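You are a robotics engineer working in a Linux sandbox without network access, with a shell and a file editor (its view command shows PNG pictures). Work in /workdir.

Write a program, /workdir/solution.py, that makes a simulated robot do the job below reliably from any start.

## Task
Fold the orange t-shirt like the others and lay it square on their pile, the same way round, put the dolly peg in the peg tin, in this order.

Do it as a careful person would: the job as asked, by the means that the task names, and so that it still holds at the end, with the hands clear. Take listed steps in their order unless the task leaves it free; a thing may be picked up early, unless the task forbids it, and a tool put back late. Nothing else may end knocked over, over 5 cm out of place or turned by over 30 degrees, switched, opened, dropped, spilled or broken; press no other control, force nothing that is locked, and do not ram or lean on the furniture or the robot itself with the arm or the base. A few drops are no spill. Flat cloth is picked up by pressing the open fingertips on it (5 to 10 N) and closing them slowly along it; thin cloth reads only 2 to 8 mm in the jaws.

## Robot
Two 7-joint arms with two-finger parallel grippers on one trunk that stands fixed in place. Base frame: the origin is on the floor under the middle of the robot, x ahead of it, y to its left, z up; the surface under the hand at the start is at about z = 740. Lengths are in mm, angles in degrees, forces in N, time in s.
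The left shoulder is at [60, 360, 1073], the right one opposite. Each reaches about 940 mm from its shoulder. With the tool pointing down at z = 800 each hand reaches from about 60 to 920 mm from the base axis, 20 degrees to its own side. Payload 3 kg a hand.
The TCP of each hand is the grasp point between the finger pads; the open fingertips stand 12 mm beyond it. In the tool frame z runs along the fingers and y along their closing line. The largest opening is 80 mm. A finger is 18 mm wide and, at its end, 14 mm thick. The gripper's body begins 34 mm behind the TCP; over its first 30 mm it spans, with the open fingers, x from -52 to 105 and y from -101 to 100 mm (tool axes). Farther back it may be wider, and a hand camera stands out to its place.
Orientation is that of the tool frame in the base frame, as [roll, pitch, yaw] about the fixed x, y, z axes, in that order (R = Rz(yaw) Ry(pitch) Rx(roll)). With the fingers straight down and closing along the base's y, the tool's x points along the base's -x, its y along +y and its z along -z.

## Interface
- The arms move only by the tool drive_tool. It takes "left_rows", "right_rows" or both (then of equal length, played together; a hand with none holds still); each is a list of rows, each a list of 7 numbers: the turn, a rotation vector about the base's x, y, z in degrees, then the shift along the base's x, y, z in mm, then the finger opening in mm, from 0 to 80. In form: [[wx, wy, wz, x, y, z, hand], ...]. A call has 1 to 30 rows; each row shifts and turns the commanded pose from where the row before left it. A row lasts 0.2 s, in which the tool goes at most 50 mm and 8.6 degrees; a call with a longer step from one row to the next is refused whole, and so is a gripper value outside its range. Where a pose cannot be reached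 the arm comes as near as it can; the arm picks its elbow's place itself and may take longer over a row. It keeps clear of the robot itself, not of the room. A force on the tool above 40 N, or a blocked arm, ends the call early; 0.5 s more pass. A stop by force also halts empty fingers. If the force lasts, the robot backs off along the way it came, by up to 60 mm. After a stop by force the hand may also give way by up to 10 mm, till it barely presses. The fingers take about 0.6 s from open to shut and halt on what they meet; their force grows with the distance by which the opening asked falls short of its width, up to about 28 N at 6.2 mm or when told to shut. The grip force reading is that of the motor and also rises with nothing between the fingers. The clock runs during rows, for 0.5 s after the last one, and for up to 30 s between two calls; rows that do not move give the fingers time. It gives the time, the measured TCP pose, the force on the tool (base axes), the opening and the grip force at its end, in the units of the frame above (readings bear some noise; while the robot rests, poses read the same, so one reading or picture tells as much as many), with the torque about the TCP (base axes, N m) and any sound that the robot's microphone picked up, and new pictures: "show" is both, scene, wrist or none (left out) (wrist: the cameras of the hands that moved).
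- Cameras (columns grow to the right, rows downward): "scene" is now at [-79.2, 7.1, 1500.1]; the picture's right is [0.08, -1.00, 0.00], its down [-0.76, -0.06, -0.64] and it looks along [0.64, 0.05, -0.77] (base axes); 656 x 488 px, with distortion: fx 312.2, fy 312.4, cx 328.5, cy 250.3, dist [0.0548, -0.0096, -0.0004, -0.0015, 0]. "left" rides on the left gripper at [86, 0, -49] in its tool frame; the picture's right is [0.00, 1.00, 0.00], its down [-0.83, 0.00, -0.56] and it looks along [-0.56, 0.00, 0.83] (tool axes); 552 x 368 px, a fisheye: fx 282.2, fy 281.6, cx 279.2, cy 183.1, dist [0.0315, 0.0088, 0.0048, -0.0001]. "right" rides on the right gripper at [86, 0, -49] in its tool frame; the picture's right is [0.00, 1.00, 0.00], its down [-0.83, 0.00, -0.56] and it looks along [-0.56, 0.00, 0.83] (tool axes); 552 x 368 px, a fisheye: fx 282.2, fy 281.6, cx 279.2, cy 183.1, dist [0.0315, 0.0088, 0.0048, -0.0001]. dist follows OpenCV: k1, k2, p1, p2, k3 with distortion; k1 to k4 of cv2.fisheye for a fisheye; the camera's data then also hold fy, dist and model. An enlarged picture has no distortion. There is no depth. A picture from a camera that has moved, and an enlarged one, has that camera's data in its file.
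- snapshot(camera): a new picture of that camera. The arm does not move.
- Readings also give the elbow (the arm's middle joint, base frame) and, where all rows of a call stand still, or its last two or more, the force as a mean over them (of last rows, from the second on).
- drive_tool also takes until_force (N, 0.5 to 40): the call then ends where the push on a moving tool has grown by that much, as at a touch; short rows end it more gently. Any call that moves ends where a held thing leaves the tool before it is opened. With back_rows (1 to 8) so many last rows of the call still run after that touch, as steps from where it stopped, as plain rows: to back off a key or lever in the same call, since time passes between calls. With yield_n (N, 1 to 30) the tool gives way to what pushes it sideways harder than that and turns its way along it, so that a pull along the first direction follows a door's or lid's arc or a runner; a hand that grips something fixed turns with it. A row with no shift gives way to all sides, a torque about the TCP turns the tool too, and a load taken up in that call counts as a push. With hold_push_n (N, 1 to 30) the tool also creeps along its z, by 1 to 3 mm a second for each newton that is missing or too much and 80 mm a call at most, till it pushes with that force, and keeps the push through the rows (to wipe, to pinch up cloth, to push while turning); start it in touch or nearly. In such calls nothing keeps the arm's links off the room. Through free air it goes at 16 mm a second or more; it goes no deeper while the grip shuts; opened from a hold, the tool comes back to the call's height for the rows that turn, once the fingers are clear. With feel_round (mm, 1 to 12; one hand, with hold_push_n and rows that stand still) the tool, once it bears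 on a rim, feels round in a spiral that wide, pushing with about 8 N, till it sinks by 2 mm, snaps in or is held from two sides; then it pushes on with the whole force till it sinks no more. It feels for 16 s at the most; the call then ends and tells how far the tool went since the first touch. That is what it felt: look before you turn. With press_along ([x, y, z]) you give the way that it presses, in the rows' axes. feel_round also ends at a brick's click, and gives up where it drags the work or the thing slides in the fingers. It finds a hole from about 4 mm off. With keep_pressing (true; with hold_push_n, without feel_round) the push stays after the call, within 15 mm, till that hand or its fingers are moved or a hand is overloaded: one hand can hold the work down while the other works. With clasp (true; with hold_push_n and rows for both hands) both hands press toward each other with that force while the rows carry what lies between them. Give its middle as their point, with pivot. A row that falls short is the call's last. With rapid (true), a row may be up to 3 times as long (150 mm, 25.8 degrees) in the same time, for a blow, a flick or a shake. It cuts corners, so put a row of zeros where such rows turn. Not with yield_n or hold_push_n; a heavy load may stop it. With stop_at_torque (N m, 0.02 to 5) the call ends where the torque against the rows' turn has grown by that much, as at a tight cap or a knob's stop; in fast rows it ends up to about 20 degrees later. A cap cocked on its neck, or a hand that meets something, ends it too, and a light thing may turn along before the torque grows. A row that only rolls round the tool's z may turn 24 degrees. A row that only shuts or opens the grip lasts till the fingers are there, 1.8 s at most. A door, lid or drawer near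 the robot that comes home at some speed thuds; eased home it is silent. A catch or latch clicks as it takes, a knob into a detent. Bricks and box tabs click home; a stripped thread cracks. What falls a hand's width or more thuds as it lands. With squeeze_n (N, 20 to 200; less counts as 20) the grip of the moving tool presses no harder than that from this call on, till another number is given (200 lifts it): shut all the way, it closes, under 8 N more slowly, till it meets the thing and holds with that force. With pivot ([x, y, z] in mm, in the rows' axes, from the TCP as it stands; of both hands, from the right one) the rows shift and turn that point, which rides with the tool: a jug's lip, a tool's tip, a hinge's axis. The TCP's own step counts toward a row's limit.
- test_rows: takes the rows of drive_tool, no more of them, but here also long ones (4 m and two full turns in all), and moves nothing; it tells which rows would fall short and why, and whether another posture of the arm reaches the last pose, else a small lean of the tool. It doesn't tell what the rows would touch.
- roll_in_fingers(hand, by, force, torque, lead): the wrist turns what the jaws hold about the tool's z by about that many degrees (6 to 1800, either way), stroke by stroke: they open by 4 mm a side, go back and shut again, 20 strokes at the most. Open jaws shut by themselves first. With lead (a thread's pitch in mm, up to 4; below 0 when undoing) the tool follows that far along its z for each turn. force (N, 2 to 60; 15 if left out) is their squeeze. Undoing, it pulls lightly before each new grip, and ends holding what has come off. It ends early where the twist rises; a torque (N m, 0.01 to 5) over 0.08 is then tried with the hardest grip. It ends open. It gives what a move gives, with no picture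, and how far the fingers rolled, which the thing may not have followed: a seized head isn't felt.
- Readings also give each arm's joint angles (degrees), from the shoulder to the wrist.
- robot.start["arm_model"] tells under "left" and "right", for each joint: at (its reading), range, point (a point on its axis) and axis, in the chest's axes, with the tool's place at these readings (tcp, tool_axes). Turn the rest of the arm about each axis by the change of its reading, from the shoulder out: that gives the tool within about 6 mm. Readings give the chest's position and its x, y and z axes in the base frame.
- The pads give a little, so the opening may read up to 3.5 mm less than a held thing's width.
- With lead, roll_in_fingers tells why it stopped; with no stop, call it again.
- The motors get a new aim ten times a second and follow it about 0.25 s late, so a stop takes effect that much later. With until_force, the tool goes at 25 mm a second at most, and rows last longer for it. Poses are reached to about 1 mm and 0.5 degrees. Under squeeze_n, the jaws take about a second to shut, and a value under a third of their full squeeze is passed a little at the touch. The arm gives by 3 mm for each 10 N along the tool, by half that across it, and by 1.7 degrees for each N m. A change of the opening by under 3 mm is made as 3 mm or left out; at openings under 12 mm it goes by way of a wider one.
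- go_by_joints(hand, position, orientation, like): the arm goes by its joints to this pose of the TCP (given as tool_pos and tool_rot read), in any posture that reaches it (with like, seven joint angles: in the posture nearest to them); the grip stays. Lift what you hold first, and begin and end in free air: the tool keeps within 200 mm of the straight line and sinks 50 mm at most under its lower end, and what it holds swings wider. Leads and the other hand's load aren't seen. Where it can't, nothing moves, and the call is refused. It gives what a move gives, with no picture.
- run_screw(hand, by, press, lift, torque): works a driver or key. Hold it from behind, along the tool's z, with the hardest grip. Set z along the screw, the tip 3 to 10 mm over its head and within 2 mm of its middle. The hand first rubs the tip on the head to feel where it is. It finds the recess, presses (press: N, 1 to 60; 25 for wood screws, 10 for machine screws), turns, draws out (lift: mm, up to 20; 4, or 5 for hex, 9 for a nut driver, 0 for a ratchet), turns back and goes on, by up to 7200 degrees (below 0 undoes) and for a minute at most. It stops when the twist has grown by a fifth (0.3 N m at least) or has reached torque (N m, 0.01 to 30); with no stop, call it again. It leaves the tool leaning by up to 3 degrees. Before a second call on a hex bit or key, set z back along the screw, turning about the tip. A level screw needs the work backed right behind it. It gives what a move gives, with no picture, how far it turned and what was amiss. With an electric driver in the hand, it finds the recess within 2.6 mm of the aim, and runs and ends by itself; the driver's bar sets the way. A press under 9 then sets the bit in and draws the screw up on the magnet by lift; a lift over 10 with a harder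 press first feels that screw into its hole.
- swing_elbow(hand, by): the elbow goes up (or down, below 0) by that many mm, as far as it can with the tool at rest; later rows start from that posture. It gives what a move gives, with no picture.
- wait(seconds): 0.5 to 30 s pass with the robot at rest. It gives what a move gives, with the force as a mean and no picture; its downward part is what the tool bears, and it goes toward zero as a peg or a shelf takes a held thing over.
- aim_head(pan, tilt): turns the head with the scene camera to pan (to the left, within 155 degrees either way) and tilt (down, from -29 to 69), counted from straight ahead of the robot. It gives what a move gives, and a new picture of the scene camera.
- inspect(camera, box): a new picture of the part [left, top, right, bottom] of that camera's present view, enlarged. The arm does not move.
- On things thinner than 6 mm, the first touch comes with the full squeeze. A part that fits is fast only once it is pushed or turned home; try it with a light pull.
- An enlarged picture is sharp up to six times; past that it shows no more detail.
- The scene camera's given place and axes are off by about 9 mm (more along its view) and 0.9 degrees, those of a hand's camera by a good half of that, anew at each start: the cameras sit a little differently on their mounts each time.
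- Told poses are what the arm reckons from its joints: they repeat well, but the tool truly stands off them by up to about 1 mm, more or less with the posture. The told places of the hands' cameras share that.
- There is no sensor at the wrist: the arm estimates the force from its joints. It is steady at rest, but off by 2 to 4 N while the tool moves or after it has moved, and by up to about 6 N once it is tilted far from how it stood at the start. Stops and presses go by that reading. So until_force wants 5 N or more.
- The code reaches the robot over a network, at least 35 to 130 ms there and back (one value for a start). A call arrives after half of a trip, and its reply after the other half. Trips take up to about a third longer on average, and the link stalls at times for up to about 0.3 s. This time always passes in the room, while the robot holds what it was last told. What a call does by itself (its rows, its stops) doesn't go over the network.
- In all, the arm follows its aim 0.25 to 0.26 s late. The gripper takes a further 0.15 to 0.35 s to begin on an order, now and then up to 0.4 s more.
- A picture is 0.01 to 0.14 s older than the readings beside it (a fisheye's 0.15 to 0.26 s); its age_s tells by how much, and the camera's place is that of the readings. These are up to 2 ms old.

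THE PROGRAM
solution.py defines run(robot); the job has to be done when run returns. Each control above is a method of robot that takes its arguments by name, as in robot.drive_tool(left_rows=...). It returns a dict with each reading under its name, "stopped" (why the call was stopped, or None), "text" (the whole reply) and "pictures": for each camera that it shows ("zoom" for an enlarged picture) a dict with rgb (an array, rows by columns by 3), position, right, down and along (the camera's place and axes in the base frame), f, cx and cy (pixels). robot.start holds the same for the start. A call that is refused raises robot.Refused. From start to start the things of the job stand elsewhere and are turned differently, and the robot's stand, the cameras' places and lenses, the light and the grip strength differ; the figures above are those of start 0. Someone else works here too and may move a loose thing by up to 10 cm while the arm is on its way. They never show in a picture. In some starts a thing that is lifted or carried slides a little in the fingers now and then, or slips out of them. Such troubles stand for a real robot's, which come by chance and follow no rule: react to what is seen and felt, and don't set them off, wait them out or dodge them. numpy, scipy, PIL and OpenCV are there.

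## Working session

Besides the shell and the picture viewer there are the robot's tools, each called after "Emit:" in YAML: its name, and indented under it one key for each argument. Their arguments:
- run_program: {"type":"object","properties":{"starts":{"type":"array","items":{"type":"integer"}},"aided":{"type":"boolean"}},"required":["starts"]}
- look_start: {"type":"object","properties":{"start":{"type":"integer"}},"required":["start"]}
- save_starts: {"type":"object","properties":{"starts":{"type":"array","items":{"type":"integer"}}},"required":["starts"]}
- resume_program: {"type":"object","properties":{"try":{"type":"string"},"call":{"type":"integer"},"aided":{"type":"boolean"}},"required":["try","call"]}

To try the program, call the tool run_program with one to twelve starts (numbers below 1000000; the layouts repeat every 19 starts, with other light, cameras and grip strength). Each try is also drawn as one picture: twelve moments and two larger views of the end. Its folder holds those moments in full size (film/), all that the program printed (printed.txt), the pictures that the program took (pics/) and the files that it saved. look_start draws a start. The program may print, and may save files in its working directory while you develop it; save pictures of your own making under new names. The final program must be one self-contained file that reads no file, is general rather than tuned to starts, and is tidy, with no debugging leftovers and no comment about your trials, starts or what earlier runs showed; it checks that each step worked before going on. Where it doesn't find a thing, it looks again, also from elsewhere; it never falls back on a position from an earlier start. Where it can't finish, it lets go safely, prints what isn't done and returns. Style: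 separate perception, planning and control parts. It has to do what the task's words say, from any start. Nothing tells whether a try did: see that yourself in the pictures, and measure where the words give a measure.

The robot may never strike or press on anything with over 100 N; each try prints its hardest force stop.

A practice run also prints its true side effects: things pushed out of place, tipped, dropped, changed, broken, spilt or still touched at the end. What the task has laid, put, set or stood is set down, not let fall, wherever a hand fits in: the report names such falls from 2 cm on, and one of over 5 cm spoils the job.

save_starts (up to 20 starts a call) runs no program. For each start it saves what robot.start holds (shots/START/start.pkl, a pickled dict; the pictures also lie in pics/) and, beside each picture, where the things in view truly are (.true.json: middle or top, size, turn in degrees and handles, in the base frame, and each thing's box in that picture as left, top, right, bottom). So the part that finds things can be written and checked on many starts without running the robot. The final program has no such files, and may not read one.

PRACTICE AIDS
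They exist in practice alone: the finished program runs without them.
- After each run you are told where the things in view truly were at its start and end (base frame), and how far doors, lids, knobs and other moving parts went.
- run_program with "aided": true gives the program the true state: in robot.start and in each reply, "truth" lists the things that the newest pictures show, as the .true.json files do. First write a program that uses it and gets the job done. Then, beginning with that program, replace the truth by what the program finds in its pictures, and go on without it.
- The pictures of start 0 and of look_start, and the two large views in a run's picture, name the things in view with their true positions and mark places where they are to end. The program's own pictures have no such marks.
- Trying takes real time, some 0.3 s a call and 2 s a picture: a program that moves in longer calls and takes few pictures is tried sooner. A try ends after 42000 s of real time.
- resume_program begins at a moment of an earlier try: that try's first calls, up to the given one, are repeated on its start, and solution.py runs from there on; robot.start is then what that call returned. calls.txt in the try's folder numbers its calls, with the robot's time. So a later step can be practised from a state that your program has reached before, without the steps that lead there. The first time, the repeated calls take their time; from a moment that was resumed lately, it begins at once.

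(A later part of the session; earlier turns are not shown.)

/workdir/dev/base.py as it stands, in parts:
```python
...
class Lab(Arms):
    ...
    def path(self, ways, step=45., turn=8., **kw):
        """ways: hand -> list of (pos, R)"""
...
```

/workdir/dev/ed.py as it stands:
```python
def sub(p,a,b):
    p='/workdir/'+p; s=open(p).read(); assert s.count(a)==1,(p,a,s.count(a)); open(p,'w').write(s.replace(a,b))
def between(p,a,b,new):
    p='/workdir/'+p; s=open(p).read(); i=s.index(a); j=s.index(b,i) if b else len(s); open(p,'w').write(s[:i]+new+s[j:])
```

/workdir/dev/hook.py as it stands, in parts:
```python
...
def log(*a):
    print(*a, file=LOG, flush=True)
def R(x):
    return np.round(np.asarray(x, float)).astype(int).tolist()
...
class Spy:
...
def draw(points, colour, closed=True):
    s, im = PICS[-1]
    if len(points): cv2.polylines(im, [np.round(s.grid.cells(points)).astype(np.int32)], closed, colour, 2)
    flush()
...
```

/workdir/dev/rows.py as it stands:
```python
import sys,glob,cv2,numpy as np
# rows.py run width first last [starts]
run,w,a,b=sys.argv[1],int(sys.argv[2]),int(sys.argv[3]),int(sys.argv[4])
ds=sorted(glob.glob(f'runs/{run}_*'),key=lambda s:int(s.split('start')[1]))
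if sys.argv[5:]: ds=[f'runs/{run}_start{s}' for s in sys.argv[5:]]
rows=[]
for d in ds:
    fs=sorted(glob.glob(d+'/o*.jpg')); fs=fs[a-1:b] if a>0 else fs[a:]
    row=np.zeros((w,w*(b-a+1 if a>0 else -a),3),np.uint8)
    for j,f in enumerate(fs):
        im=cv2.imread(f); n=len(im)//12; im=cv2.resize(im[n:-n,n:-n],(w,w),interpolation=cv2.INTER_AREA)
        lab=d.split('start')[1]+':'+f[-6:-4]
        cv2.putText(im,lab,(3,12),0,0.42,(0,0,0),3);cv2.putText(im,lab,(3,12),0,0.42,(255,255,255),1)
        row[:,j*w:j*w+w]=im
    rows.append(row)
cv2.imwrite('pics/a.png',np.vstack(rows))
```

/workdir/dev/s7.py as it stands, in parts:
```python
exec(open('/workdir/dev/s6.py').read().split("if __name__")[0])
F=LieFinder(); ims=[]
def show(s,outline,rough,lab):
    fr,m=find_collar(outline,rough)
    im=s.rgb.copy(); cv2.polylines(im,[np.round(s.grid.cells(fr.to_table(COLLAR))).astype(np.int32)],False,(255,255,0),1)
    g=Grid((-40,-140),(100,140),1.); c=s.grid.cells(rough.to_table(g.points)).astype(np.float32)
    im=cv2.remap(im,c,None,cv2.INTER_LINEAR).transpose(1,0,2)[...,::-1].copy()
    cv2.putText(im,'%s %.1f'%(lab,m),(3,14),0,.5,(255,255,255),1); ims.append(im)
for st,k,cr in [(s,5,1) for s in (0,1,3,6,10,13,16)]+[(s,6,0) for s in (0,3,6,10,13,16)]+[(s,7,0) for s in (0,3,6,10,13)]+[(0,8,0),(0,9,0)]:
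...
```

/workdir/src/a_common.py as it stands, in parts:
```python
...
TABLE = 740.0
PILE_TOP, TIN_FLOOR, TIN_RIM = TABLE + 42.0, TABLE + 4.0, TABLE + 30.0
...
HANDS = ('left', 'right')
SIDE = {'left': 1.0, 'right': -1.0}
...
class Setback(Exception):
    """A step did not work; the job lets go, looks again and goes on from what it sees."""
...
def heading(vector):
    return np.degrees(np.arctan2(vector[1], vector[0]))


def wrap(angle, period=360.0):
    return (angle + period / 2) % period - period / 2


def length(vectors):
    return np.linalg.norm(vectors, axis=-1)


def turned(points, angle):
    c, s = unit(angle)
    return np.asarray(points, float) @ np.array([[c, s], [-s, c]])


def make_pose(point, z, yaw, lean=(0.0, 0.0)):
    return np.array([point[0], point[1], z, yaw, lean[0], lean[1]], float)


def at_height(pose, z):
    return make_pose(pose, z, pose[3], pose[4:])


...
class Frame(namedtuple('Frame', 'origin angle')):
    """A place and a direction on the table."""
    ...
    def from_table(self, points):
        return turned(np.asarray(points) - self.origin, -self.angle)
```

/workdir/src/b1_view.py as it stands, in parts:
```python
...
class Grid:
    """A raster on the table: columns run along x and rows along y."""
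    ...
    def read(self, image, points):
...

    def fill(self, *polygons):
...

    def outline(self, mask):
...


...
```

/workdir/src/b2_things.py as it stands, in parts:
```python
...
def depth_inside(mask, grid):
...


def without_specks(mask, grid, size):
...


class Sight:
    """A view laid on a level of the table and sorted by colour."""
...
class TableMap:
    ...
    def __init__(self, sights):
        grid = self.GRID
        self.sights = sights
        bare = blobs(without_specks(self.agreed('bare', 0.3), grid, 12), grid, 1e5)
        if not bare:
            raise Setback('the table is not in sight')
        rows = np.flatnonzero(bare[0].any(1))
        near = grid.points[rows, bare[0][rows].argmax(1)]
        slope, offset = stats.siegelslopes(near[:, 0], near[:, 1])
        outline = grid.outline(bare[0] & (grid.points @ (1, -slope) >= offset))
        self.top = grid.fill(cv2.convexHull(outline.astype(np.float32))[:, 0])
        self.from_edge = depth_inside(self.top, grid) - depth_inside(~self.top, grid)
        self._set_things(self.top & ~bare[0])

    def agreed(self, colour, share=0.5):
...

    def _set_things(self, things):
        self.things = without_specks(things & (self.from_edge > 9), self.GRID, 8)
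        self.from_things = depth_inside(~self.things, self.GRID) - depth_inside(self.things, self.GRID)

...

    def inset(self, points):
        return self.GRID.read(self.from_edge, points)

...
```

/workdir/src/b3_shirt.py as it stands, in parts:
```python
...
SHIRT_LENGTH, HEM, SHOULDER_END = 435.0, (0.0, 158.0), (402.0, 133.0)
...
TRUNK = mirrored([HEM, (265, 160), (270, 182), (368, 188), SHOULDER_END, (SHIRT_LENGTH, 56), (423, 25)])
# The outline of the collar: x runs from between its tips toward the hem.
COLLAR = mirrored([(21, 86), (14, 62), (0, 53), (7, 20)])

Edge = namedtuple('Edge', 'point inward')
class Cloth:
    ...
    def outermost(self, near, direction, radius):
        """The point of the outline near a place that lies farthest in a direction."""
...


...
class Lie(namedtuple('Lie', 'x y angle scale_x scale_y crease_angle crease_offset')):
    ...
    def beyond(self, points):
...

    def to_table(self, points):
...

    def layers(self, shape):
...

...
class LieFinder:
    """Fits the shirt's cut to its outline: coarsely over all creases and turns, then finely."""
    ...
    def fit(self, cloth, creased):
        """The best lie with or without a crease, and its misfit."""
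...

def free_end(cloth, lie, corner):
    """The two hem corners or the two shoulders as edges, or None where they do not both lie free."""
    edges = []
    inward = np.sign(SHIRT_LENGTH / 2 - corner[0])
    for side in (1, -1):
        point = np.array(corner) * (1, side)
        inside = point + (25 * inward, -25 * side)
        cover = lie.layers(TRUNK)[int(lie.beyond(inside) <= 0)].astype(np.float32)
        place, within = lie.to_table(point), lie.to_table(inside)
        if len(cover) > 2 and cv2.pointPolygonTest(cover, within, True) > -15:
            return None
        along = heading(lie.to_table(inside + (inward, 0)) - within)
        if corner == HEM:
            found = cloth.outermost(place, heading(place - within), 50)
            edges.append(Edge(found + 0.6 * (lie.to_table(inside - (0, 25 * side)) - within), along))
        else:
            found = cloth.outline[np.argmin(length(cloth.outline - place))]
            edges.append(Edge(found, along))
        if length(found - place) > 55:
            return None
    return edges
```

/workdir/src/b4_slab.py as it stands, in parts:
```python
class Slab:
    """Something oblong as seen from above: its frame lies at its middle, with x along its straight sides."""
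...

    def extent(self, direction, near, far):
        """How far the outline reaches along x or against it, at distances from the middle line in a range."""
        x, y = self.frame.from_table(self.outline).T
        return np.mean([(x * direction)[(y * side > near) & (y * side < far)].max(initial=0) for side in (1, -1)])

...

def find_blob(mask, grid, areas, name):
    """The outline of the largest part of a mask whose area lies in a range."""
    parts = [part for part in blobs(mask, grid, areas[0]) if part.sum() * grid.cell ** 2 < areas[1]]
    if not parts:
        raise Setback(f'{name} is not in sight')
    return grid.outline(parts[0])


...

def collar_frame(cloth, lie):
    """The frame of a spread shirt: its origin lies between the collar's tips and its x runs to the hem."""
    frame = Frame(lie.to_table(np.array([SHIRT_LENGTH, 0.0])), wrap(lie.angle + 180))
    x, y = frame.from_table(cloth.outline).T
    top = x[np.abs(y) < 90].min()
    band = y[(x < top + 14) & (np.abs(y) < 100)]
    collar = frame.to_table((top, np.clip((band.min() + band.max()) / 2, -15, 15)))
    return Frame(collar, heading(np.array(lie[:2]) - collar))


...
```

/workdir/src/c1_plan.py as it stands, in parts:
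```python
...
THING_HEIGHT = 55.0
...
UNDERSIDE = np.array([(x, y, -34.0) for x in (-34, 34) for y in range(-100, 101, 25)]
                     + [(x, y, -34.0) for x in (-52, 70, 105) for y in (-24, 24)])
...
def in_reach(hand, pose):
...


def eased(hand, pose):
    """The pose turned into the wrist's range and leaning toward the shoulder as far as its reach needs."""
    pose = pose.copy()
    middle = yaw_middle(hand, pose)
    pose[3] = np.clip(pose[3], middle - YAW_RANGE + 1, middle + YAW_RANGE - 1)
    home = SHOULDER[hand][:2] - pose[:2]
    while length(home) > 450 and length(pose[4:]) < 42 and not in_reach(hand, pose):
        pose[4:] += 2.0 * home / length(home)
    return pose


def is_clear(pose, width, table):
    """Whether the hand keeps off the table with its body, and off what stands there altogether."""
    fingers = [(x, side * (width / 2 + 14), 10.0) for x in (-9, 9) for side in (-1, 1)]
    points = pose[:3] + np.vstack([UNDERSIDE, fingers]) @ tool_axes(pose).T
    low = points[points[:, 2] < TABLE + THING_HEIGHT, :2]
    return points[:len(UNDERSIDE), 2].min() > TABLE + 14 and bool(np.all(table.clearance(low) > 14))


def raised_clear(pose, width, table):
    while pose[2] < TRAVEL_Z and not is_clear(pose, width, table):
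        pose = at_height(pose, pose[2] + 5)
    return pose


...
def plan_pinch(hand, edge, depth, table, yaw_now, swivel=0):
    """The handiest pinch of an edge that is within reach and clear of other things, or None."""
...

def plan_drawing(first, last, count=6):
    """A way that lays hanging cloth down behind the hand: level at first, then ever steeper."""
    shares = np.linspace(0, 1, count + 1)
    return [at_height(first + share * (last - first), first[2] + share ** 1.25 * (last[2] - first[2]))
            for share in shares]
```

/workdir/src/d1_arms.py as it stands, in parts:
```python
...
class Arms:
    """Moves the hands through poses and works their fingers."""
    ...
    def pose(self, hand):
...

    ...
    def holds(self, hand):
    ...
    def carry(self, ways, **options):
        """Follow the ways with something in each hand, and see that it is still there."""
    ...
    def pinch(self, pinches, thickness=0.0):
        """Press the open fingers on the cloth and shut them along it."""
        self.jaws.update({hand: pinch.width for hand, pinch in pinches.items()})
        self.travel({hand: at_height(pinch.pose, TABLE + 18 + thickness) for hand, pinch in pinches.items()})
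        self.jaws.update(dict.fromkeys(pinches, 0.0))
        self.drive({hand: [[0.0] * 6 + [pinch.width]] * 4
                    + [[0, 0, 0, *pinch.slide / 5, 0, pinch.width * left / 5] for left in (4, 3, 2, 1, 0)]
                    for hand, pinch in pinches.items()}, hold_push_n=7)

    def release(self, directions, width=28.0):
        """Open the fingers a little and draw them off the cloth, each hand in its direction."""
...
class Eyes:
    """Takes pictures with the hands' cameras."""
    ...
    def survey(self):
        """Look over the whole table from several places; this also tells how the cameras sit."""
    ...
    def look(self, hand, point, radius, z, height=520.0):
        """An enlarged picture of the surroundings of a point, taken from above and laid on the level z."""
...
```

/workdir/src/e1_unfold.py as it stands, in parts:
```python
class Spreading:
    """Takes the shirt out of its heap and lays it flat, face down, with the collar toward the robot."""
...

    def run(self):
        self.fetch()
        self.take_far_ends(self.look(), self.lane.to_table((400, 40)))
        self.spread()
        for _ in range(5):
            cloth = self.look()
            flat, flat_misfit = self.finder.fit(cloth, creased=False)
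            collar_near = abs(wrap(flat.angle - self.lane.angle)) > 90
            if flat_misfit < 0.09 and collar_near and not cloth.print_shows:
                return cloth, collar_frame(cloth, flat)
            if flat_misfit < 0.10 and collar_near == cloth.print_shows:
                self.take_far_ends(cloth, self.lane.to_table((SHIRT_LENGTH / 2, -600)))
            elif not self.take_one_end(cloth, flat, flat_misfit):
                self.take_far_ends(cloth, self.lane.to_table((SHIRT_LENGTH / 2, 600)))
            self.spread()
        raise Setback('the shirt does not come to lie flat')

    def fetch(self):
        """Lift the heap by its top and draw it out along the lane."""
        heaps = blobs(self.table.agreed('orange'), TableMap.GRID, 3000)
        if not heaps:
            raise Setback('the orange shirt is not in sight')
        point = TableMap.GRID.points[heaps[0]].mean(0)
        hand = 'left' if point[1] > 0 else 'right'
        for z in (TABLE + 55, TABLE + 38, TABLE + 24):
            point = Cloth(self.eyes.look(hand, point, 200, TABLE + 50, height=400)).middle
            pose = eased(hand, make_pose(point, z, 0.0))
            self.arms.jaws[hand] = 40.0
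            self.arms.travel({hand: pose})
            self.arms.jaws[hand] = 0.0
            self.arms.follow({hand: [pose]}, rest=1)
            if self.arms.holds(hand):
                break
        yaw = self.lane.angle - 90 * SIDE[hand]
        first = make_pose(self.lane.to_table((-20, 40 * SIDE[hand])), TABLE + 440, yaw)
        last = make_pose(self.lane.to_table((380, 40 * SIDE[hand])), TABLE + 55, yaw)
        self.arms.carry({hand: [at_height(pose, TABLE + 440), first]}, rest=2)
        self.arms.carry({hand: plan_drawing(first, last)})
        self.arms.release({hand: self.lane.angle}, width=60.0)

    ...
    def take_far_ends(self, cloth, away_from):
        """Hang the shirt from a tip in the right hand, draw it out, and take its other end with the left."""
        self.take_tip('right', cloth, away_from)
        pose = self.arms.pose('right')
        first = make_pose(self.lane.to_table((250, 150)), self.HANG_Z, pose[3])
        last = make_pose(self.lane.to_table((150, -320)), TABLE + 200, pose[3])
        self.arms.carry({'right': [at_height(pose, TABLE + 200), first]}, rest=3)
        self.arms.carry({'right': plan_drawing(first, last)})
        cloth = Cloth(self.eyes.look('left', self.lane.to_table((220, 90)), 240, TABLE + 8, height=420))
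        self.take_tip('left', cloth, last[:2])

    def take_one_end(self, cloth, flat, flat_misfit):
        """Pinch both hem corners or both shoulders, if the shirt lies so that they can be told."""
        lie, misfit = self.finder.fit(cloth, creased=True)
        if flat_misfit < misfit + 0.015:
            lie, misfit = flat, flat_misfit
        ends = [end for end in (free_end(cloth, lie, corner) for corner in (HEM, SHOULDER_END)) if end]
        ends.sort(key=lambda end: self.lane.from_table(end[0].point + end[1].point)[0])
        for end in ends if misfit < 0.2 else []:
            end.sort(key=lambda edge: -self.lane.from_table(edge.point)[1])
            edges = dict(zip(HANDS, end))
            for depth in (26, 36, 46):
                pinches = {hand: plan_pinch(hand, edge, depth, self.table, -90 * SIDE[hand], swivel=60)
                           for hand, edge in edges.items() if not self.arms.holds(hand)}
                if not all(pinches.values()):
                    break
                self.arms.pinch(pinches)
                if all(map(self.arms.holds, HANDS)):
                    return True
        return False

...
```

View /workdir/pics/a.png

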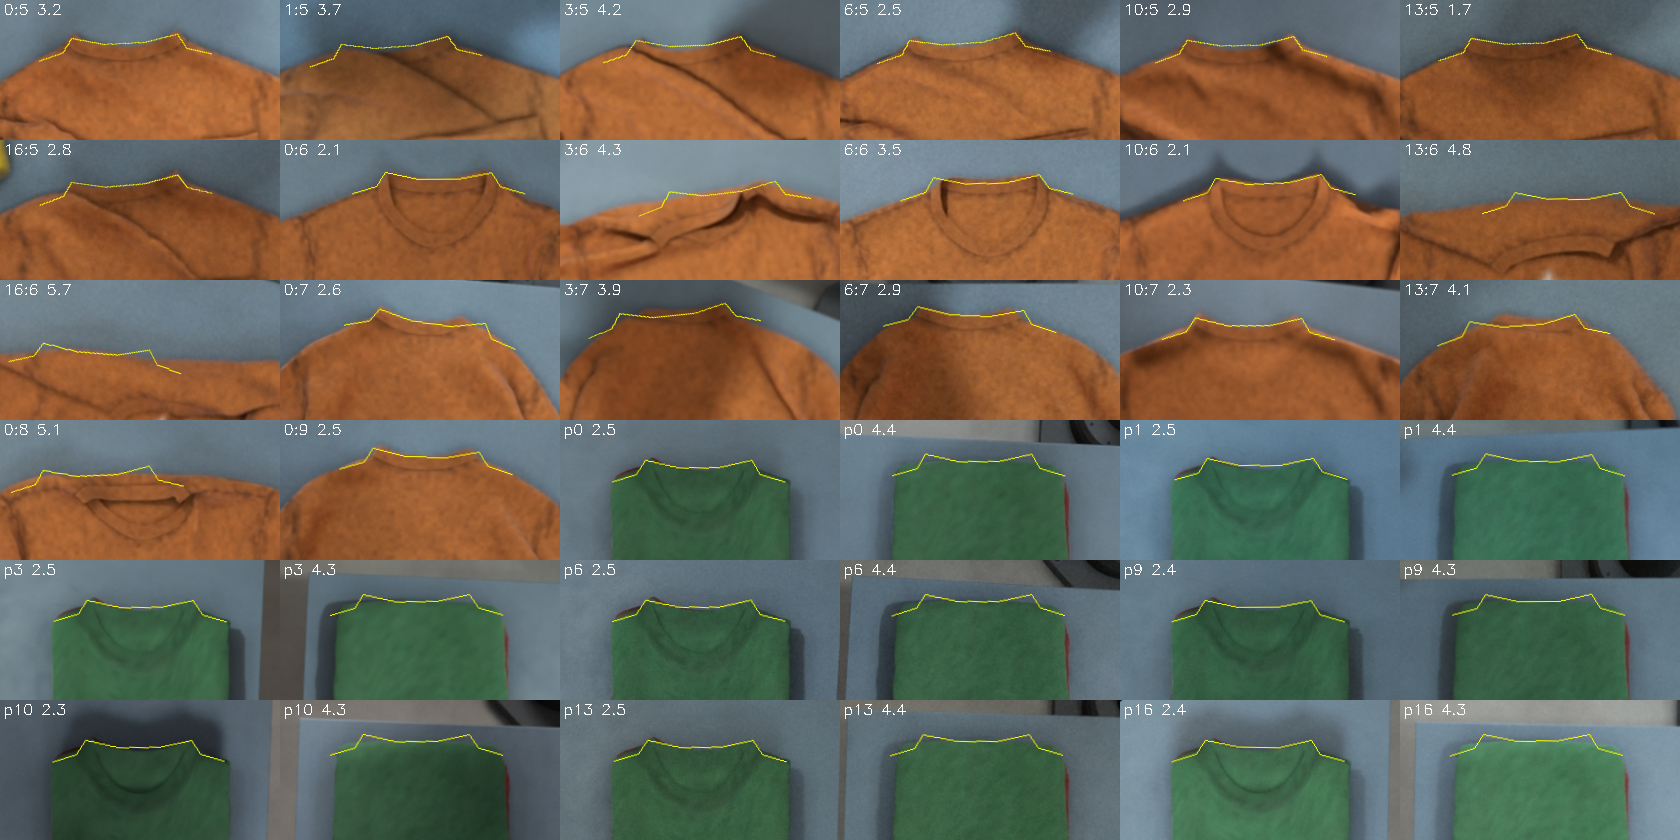

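```bash
cd /workdir && grep -hE "g[0-9]+" runs/024_start0/log.txt | grep -v travel | grep -v release | grep -oE "w[0-9.]+ g[0-9]+" | tr '\n' ';'; echo; for s in 0 1 3 6 10 13 16; do grep -hE "pinch.pinch [lr]" runs/025_start$s/log.txt | grep -oE "w[0-9.]+ g[0-9]+" | tr '\n' ';'; echo; done; grep -A45 "LOOK 11" runs/025_start0/log.txt | cut -c1-170 | grep -v travel; python dev/rows.py 025 330 11 16 0 6
```

```text
w2.3 g28;w2.3 g28;w2.3 g29;w4.2 g9;w4.0 g8;w4.0 g9;w6.8 g3;w3.6 g28;w3.6 g28;w2.9 g23;w2.9 g22;w2.9 g23;w4.6 g8;w4.6 g8;w4.6 g8;w3.6 g29;w3.6 g28;w3.6 g28;w3.0 g28;w3.0 g28;w3.0 g28;
w2.7 g28;w2.5 g28;w2.5 g24;w2.9 g28;w2.9 g13;w2.9 g21;w2.3 g24;w2.7 g28;w3.2 g29;w2.7 g24;w2.7 g28;w6.5 g14;w7.8 g3;w2.7 g13;w2.9 g23;w1.3 g28;w1.9 g26;w7.0 g15;
w2.7 g27;w2.4 g25;w2.7 g26;w2.4 g26;w2.4 g25;w4.1 g10;w2.4 g26;w3.4 g20;w3.1 g19;w2.4 g20;w3.7 g26;w7.8 g5;
w2.3 g32;w2.6 g31;w2.3 g32;w3.6 g11;w4.9 g5;w2.3 g32;w2.9 g32;w2.9 g32;w2.6 g31;w0.0 g8;w3.9 g32;w0.0 g11;w0.0 g19;
w2.2 g34;w2.6 g34;w2.2 g34;w3.0 g22;w2.6 g28;w2.2 g34;w3.3 g32;w2.2 g34;w3.3 g28;w3.0 g34;w3.7 g30;w2.2 g31;w3.0 g26;w2.6 g34;w4.1 g12;
w2.4 g36;w2.4 g34;w2.4 g36;w2.4 g34;w2.6 g25;w3.1 g32;w2.2 g19;w2.4 g34;w3.4 g3;w13.7 g1;w13.7 g0;
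w2.7 g37;w2.4 g38;w2.9 g44;w3.1 g31;w2.7 g36;w2.6 g28;w2.6 g44;w2.4 g40;w2.6 g44;w3.1 g35;w2.6 g32;w2.7 g44;
w2.5 g27;w2.6 g26;w0.0 g19;w0.0 g21;w3.6 g11;w3.6 g26;w2.8 g19;w2.5 g26;w2.6 g21;w2.5 g26;w2.8 g25;w7.0 g5;w4.3 g16;w7.7 g3;
LOOK 11 call 82 [[759, 5, 751], [763, -66, 745], [510, -32, 763], [505, -9, 766]] [345, -8, 742] 0.47 801.0
  SIDES [[90, -50], [97, -57], [105, -67], [101, -79], [85, -75]] 452
t=264/1297 turn_over.pinch.pinch r[766, 22, 757, 0, -12, 1] f[0, 2, 6] w2.9 g23 
t=266/1314 turn_over.carry r[764, 2, 765, 0, 0, -20] f[0, 1, 0] w2.9 g23 
t=267/1327 _run_code.turn_over.release r[763, -22, 832, 0, 0, -20] f[0, 1, -1] w24.9 g0 
LOOK 12 call 88 [[760, -3, 751], [763, -72, 745], [510, -33, 763], [505, -9, 766]] [345, -7, 742] 0.46 801.0
  SIDES [[91, -50], [97, -57], [103, -67], [97, -81], [80, -78]] 451
  SLAB [563, -17] -3.2 [443, 181] 0.843
t=279/1358 halve.pinch.pinch l[382, 63, 756, -93, -3, 10] f[1, 1, 3] w1.3 g28 r[374, -82, 755, 87, -4, -10] f[0, 0, 0] w1.9 g26 
t=283/1385 halve.carry l[742, 42, 777, -93, -3, 10] f[1, 0, 2] w1.3 g28 r[734, -105, 778, 87, -4, -10] f[-1, 0, -1] w1.9 g26 
t=286/1402 _run_code.halve.release l[766, 41, 846, -93, -3, 10] f[2, 0, 2] w25.5 g0 r[758, -107, 846, 87, -4, -10] f[0, 0, 0] w24.9 g0 
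LOOK 13 call 94 [[761, -3, 751], [764, -74, 745], [601, -54, 765], [603, -22, 767]] [743, -24, 780] 0.25 794.0
  SLAB [671, -26] -5.6 [220, 183] 0.772
LOOK 14 call 96 [[761, -3, 751], [764, -74, 745], [601, -54, 765], [603, -22, 767]] [743, -24, 780] 0.25 794.0
  SLAB [440, -388] 2.8 [217, 179] 0.912
  SLAB [440, -388] 2.8 [217, 179] 0.912
t=300/1426 _run_module_as_main._run_code.slide r[671, -26, 765, 84, 0, 0] f[0, 1, 3] w80.0 g0 
t=302/1455 slide r[427, -107, 763, 93, 0, 0] f[3, 1, 6] w79.6 g0 
LOOK 15 call 101 [[515, -67, 751], [532, -143, 745], [364, -143, 762], [359, -114, 761]] [507, -92, 760] 0.26 797.0
  SLAB [430, -106] 2.0 [225, 182] 0.783
t=312/1496 draw_up.pinch.pinch r[432, -166, 762, 2, 0, -5] f[0, -3, 7] w7.0 g15 
t=316/1533 draw_up.carry r[442, -460, 810, 3, 0, 0] f[0, 0, 1] w6.7 g15 
t=318/1552 _run_code.draw_up.release r[444, -485, 878, 3, 0, 0] f[-1, 0, 0] w34.8 g0 
LOOK 16 call 107 [[529, -329, 788], [543, -444, 786], [379, -422, 806], [380, -387, 802]] [531, -386, 791] 0.26 825.0
  SLAB [442, -385] -0.7 [222, 186] 0.804
  SLAB [729, -394] 88.2 [137, 112] 0.885
LOOK 17 call 109 [[529, -329, 788], [543, -444, 786], [379, -422, 806], [380, -387, 802]] [531, -386, 791] 0.26 825.0
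  SLAB [720, -390] 87.6 [130, 100] 0.975
LOOK 18 call 111 [[529, -329, 788], [543, -444, 786], [379, -422, 806], [380, -387, 802]] [531, -386, 791] 0.26 825.0
t=335/1566 _run_module_as_main._run_code.take l[740, 317, 753, -34, 0, 0] f[1, 1, 0] w14.8 g28 
t=340/1571 put.carry l[570, 80, 765, -30, 0, 0] f[1, 2, 1] w14.8 g28 
t=341/1572 put l[570, 81, 754, -30, 0, 0] f[0, 1, 0] w14.8 g28 
t=343/1573 _run_module_as_main._run_code.put l[570, 81, 819, -30, 0, 0] f[1, 0, 1] w29.8 g0 
```

View /workdir/pics/a.png

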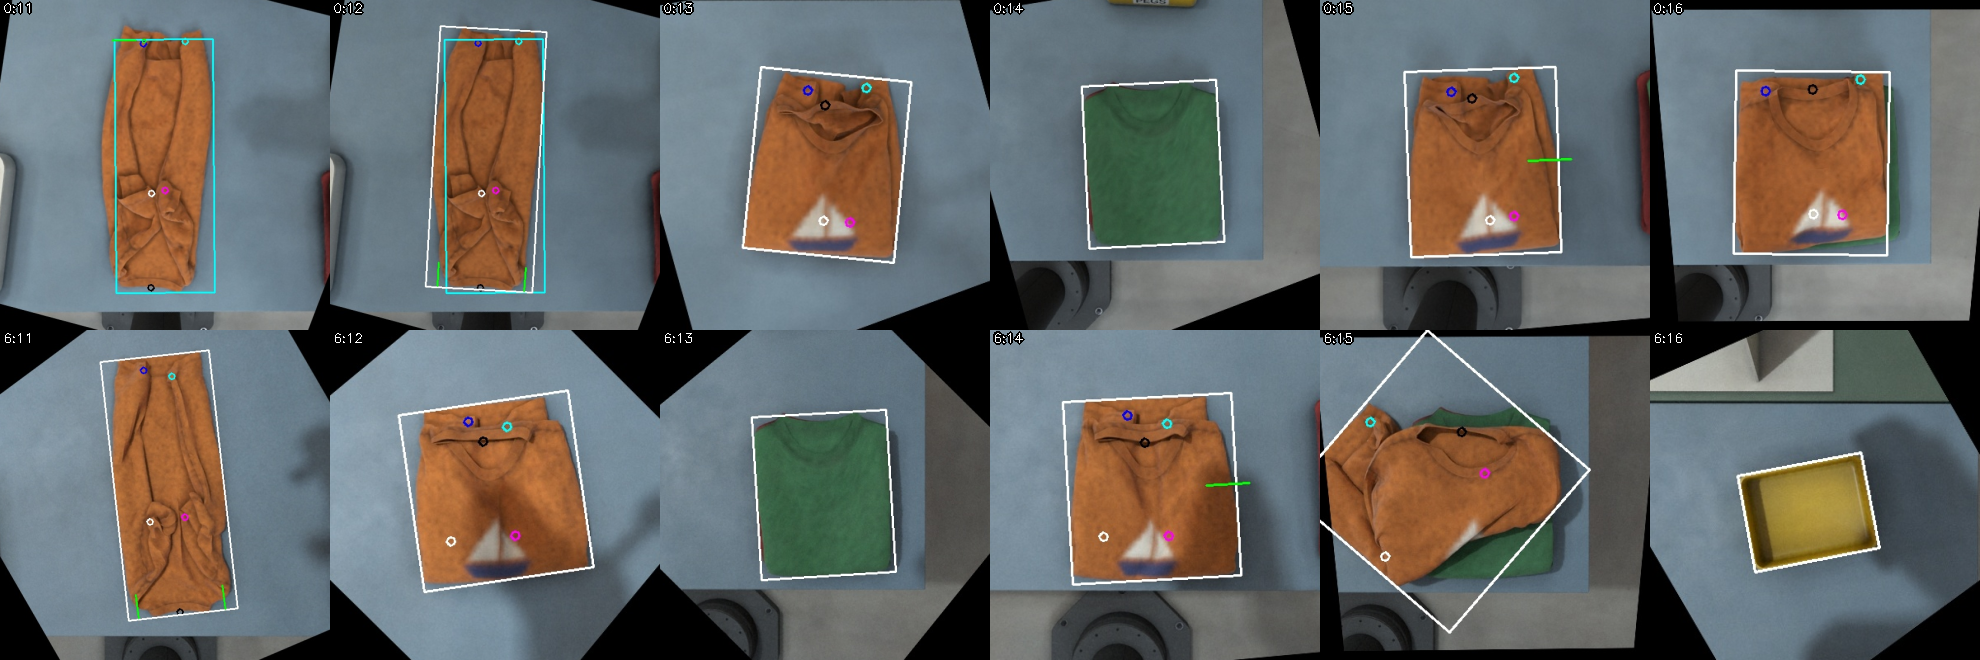

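```bash
cd /workdir && python - <<'EOF'
import sys; sys.path.insert(0,'/workdir/dev')
from ed import *
sub('src/b3_shirt.py',"[(21, 86), (14, 62), (0, 53), (7, 20)]","[(19, 84), (12, 64), (0, 55), (4, 38), (6, 12)]")
between('src/b3_shirt.py','def free_end(',None,'''def lies_free(lie, point):
    """Whether a point of the cut has no other part of the shirt over or under it."""
    cover = lie.layers(TRUNK)[int(lie.beyond(point) <= 0)].astype(np.float32)
    return len(cover) < 3 or cv2.pointPolygonTest(cover, lie.to_table(np.array(point, float)), True) < -8


def find_collar(outline, rough):
    """The collar near a rough frame (origin between its tips, x toward the hem), and how far the outline is off it."""
    grid = Grid(rough.origin - 170, rough.origin + 170, 1.0)
    mask = grid.fill(outline)
    inside = depth_inside(mask, grid) - depth_inside(~mask, grid)
    profile = np.concatenate([np.linspace(a, b, 5) for a, b in zip(COLLAR, COLLAR[1:])])
    origins = rough.to_table(Grid((-40, -40), (41, 41), 2.0).points.reshape(-1, 2))
    fits = []
    for angle in rough.angle + np.arange(-16, 17, 2):
        misses = np.sqrt(np.mean(grid.read(inside, origins[:, None] + turned(profile, angle)) ** 2, 1))
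        fits.append((Frame(origins[np.argmin(misses)], angle), misses.min()))
    return min(fits, key=lambda fit: fit[1])


def collar_of(cloth, lie):
    top, below = lie.to_table(np.array([[SHIRT_LENGTH, 0.0], [SHIRT_LENGTH - 10, 0.0]]))
    return find_collar(cloth.outline, Frame(top, heading(below - top)))


def free_shoulders(cloth, lie):
    """The two shoulders as edges, or None where they do not both lie free with the collar between them."""
    collar, miss = collar_of(cloth, lie)
    if miss > 4.4 or not all(lies_free(lie, (390, 105 * side)) for side in (1, -1)):
        return None
    places = collar.to_table([(30, 112), (30, -112)])
    return [Edge(cloth.outline[np.argmin(length(cloth.outline - place))], collar.angle) for place in places]


def free_hem(cloth, lie):
    """The hem beside its two corners as edges, or None where they do not both lie free."""
    edges = []
    for side in (1, -1):
        inside = np.array([25, (HEM[1] - 25) * side])
        place, within, above, aside = lie.to_table(inside + [(-25, 25 * side), (0, 0), (1, 0), (0, -15 * side)])
        corner = cloth.outermost(place, heading(place - within), 50)
        if length(corner - place) > 55 or not lies_free(lie, inside):
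            return None
        edges.append(Edge(corner + aside - within, heading(above - within)))
    return edges


''')
between('src/b4_slab.py','def collar_frame(',None,'')
between('src/b4_slab.py','    def extent(','def find_blob(','''    def collar(self, direction=1):
        """The collar at the end toward which x points, or at the other end, and how far the outline is off it."""
        end = self.frame.to_table((direction * self.size[0] / 2, 0))
        return find_collar(self.outline, Frame(end, self.frame.angle + 90 + 90 * direction))

    def collar_first(self):
        return self if self.collar()[1] < self.collar(-1)[1] else Slab(self.outline, self.frame.angle + 180)


''')
# low things
sub('src/b2_things.py','''        self._set_things(self.top & ~bare[0])
''','''        self._set_things(self.top & ~bare[0], self.agreed('yellow') | self.agreed('wood'))
''')
between('src/b2_things.py','    def _set_things(','    def inset(','''    def _set_things(self, things, low):
        grid = self.GRID
        self.things, self.low = without_specks(things & (self.from_edge > 9), grid, 8), low
        tall = without_specks(self.things & (depth_inside(~without_specks(low, grid, 8), grid) > 15), grid, 8)
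        self.from_things, self.from_tall = (depth_inside(~mask, grid) - depth_inside(mask, grid)
                                            for mask in (self.things, tall))

    def update(self, sight):
        """Take in what has moved; what the shirt hides stays as it was last seen."""
        sight = Sight(sight.view, sight.table_tint, self.GRID, TABLE)
        known = ndimage.minimum_filter(sight.seen, 5)
        known &= depth_inside(~ndimage.binary_fill_holes(sight.orange), self.GRID) > 25
        self._set_things(np.where(known, ~sight.bare, self.things),
                         np.where(known, sight.yellow | sight.wood, self.low))

    def leave_out(self, polygon):
        self._set_things(self.things & ~self.GRID.fill(polygon), self.low)

    def clearance(self, points, tall=False):
        """How far points are from all things, or from those that are taller than the tin."""
        return self.GRID.read(self.from_tall if tall else self.from_things, points)

''')
between('src/c1_plan.py','    low = points[points','def raised_clear','''    return points[:len(UNDERSIDE), 2].min() > TABLE + 14 and all(
        np.all(table.clearance(points[points[:, 2] < top, :2], tall) > 14)
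        for top, tall in ((TIN_RIM + 8, False), (TABLE + THING_HEIGHT, True)))


''')
sub('src/c1_plan.py',"length(pose[4:]) < 42","length(pose[4:]) < 54")
between('src/e1_unfold.py',"    def run(self):","    def fetch(",'''    def run(self):
        self.fetch()
        self.take_far_ends(self.look(), self.lane.to_table((400, 40)))
        self.lay_away()
        for _ in range(ROUNDS):
            cloth = self.look()
            lie, misfit = self.finder.fit(cloth, creased=False)
            if misfit > 0.06:
                creased = self.finder.fit(cloth, creased=True)
                lie, misfit = creased if creased[1] < misfit - 0.015 else (lie, misfit)
            if misfit < 0.2 and self.take_edges(free_shoulders(cloth, lie)):
                self.lay_toward()
            elif misfit < 0.2 and self.take_edges(free_hem(cloth, lie)):
                self.lay_away()
            else:
                self.take_far_ends(cloth, self.lane.to_table((SHIRT_LENGTH / 2, 600)))
                self.lay_away()
        raise Setback('the shirt does not come to lie flat')

''')
between('src/e1_unfold.py',"    def take_one_end(",None,'''    def take_edges(self, edges):
        """Pinch two edges of the lying shirt, each with the hand on its side."""
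        if not edges:
            return False
        edges = dict(zip(HANDS, sorted(edges, key=lambda edge: -self.lane.from_table(edge.point)[1])))
        for depth in (26, 36, 46):
            pinches = {hand: plan_pinch(hand, edge, depth, self.table, -90 * SIDE[hand], swivel=45)
                       for hand, edge in edges.items() if not self.arms.holds(hand)}
            if not all(pinches.values()):
                break
            self.arms.pinch(pinches)
            if all(map(self.arms.holds, HANDS)):
                return True
        return False

    def stretch(self, along):
        """Lift the shirt with both hands and pull it taut between them; gives the pair of poses at that span."""
        poses = {hand: self.arms.pose(hand) for hand in HANDS}
        across = (poses['left'] - poses['right'])[:2]
        turn = wrap(self.lane.angle + 90 - heading(across))
        pair = Pair(self.lane, {hand: poses[hand][3] + turn for hand in HANDS}, max(length(across) - 15, 190.0))
        lifted, held = pair.at(max(along, 140), TABLE + 270), pair.at(along, self.HOLD_Z)
        self.arms.carry({hand: [at_height(poses[hand], poses[hand][2] + 70), lifted[hand], held[hand]]
                         for hand in HANDS})
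        self.arms.carry({hand: [pose] for hand, pose in pair._replace(span=520).at(along, self.HOLD_Z).items()},
                        step=6, until_force=5)
        return pair._replace(span=length((self.arms.pose('left') - self.arms.pose('right'))[:2]) - 18)

    def lay_away(self):
        """Lay the shirt down while going away from the robot."""
        pair = self.stretch(40)

        def end_cost(place):
            ends = np.array([pose[:2] for pose in pair.at(place[0], TABLE, place[1]).values()])
            return 0.2 * (abs(place[1]) - place[0]) - min(self.table.clearance(ends).min(), 50)

        places = itertools.product(range(415, 354, -20), range(-40, 41, 10)) if pair.span > 340 else [(415, 0)]
        along, aside = min(places, key=end_cost)
        first, last = pair.at(-20, TABLE + 450, aside), pair.at(along, TABLE + 32, aside)
        self.arms.carry({hand: plan_drawing(first[hand], raised_clear(eased(hand, last[hand]), 28, self.table))
                         for hand in HANDS})
        self.arms.release(dict.fromkeys(HANDS, self.lane.angle))

    def lay_toward(self):
        """Swing the hem far out and lay the shirt down while coming toward the robot."""
        pair = self.stretch(250)
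        for along in range(540, 400, -10):
            first = pair.at(along, TABLE + 425)
            if all(in_reach(hand, eased(hand, first[hand])) for hand in HANDS):
                break
        last = pair.at(45, TABLE + 26)
        self.arms.carry({hand: plan_drawing(first[hand], last[hand]) for hand in HANDS})
        self.arms.release(dict.fromkeys(HANDS, self.lane.angle + 180))


''')
sub('src/c1_plan.py',"def plan_drawing(",'''class Pair(namedtuple('Pair', 'lane yaws span')):
    """Both hands abreast of the lane."""

    def at(self, along, z, aside=0.0):
        return {hand: make_pose(self.lane.to_table((along, aside + side * self.span / 2)), z, self.yaws[hand])
                for hand, side in SIDE.items()}


def plan_drawing(''')
sub('src/d1_arms.py',"for hand, pinch in pinches.items()}, hold_push_n=7)","for hand, pinch in pinches.items()}, hold_push_n=7, **SQUEEZE)")
sub('src/e1_unfold.py',"self.lane.to_table((250, 150)), self.HANG_Z","self.lane.to_table((250, 180)), self.HANG_Z")
sub('src/e1_unfold.py',"self.lane.to_table((150, -320)), TABLE + 200","self.lane.to_table((150, -320)), TABLE + 230")
EOF
cat >> dev/hook.py <<'EOF'
SQUEEZE = {}
_collar = find_collar
def find_collar(outline, rough):
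    f, m = _collar(outline, rough); log('  COLLAR', R(f.origin), R(f.angle), '%.1f' % m)
    draw(f.to_table(COLLAR), (0, 255, 255), False)
    return f, m
EOF
cat > dev/t2.py <<'EOF'
ROUNDS = 2
def run(robot):
    arms = Arms(Spy(robot)); eyes = Eyes(arms)
    SQUEEZE.update(squeeze_n=40)
    try:
        table = eyes.survey()
        S = Spreading(arms, eyes, table, LieFinder())
        S.run()
    except Setback as e:
        print('setback', e); log(traceback.format_exc())
        c = S.look(); collar_of(c, S.finder.fit(c, False)[0])
EOF
sh dev/mk.sh dev/t2.py; sed -i "s/    cv2.putText(im,'%s %.1f'/    print(lab,round(m,1),end='; '); cv2.putText(im,'%s %.1f'/; /print(R(p.frame/d" dev/s7.py; python dev/s7.py
```

```text
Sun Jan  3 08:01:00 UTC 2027
0:5 2.9; 1:5 3.3; 3:5 4.0; 6:5 2.3; 10:5 2.6; 13:5 2.1; 16:5 2.6; 0:6 2.7; 3:6 4.1; 6:6 4.1; 10:6 2.6; 13:6 4.2; 16:6 5.1; 0:7 2.9; 3:7 4.2; 6:7 3.4; 10:7 2.6; 13:7 4.4; 0:8 4.5; 0:9 3.1; p0 2.5; p0 3.8; p1 2.3; p1 3.8; p3 2.5; p3 3.8; p6 2.4; p6 3.8; p9 2.4; p9 3.8; p10 2.4; p10 3.8; p13 2.5; p13 3.8; p16 2.4; p16 3.7; 
```

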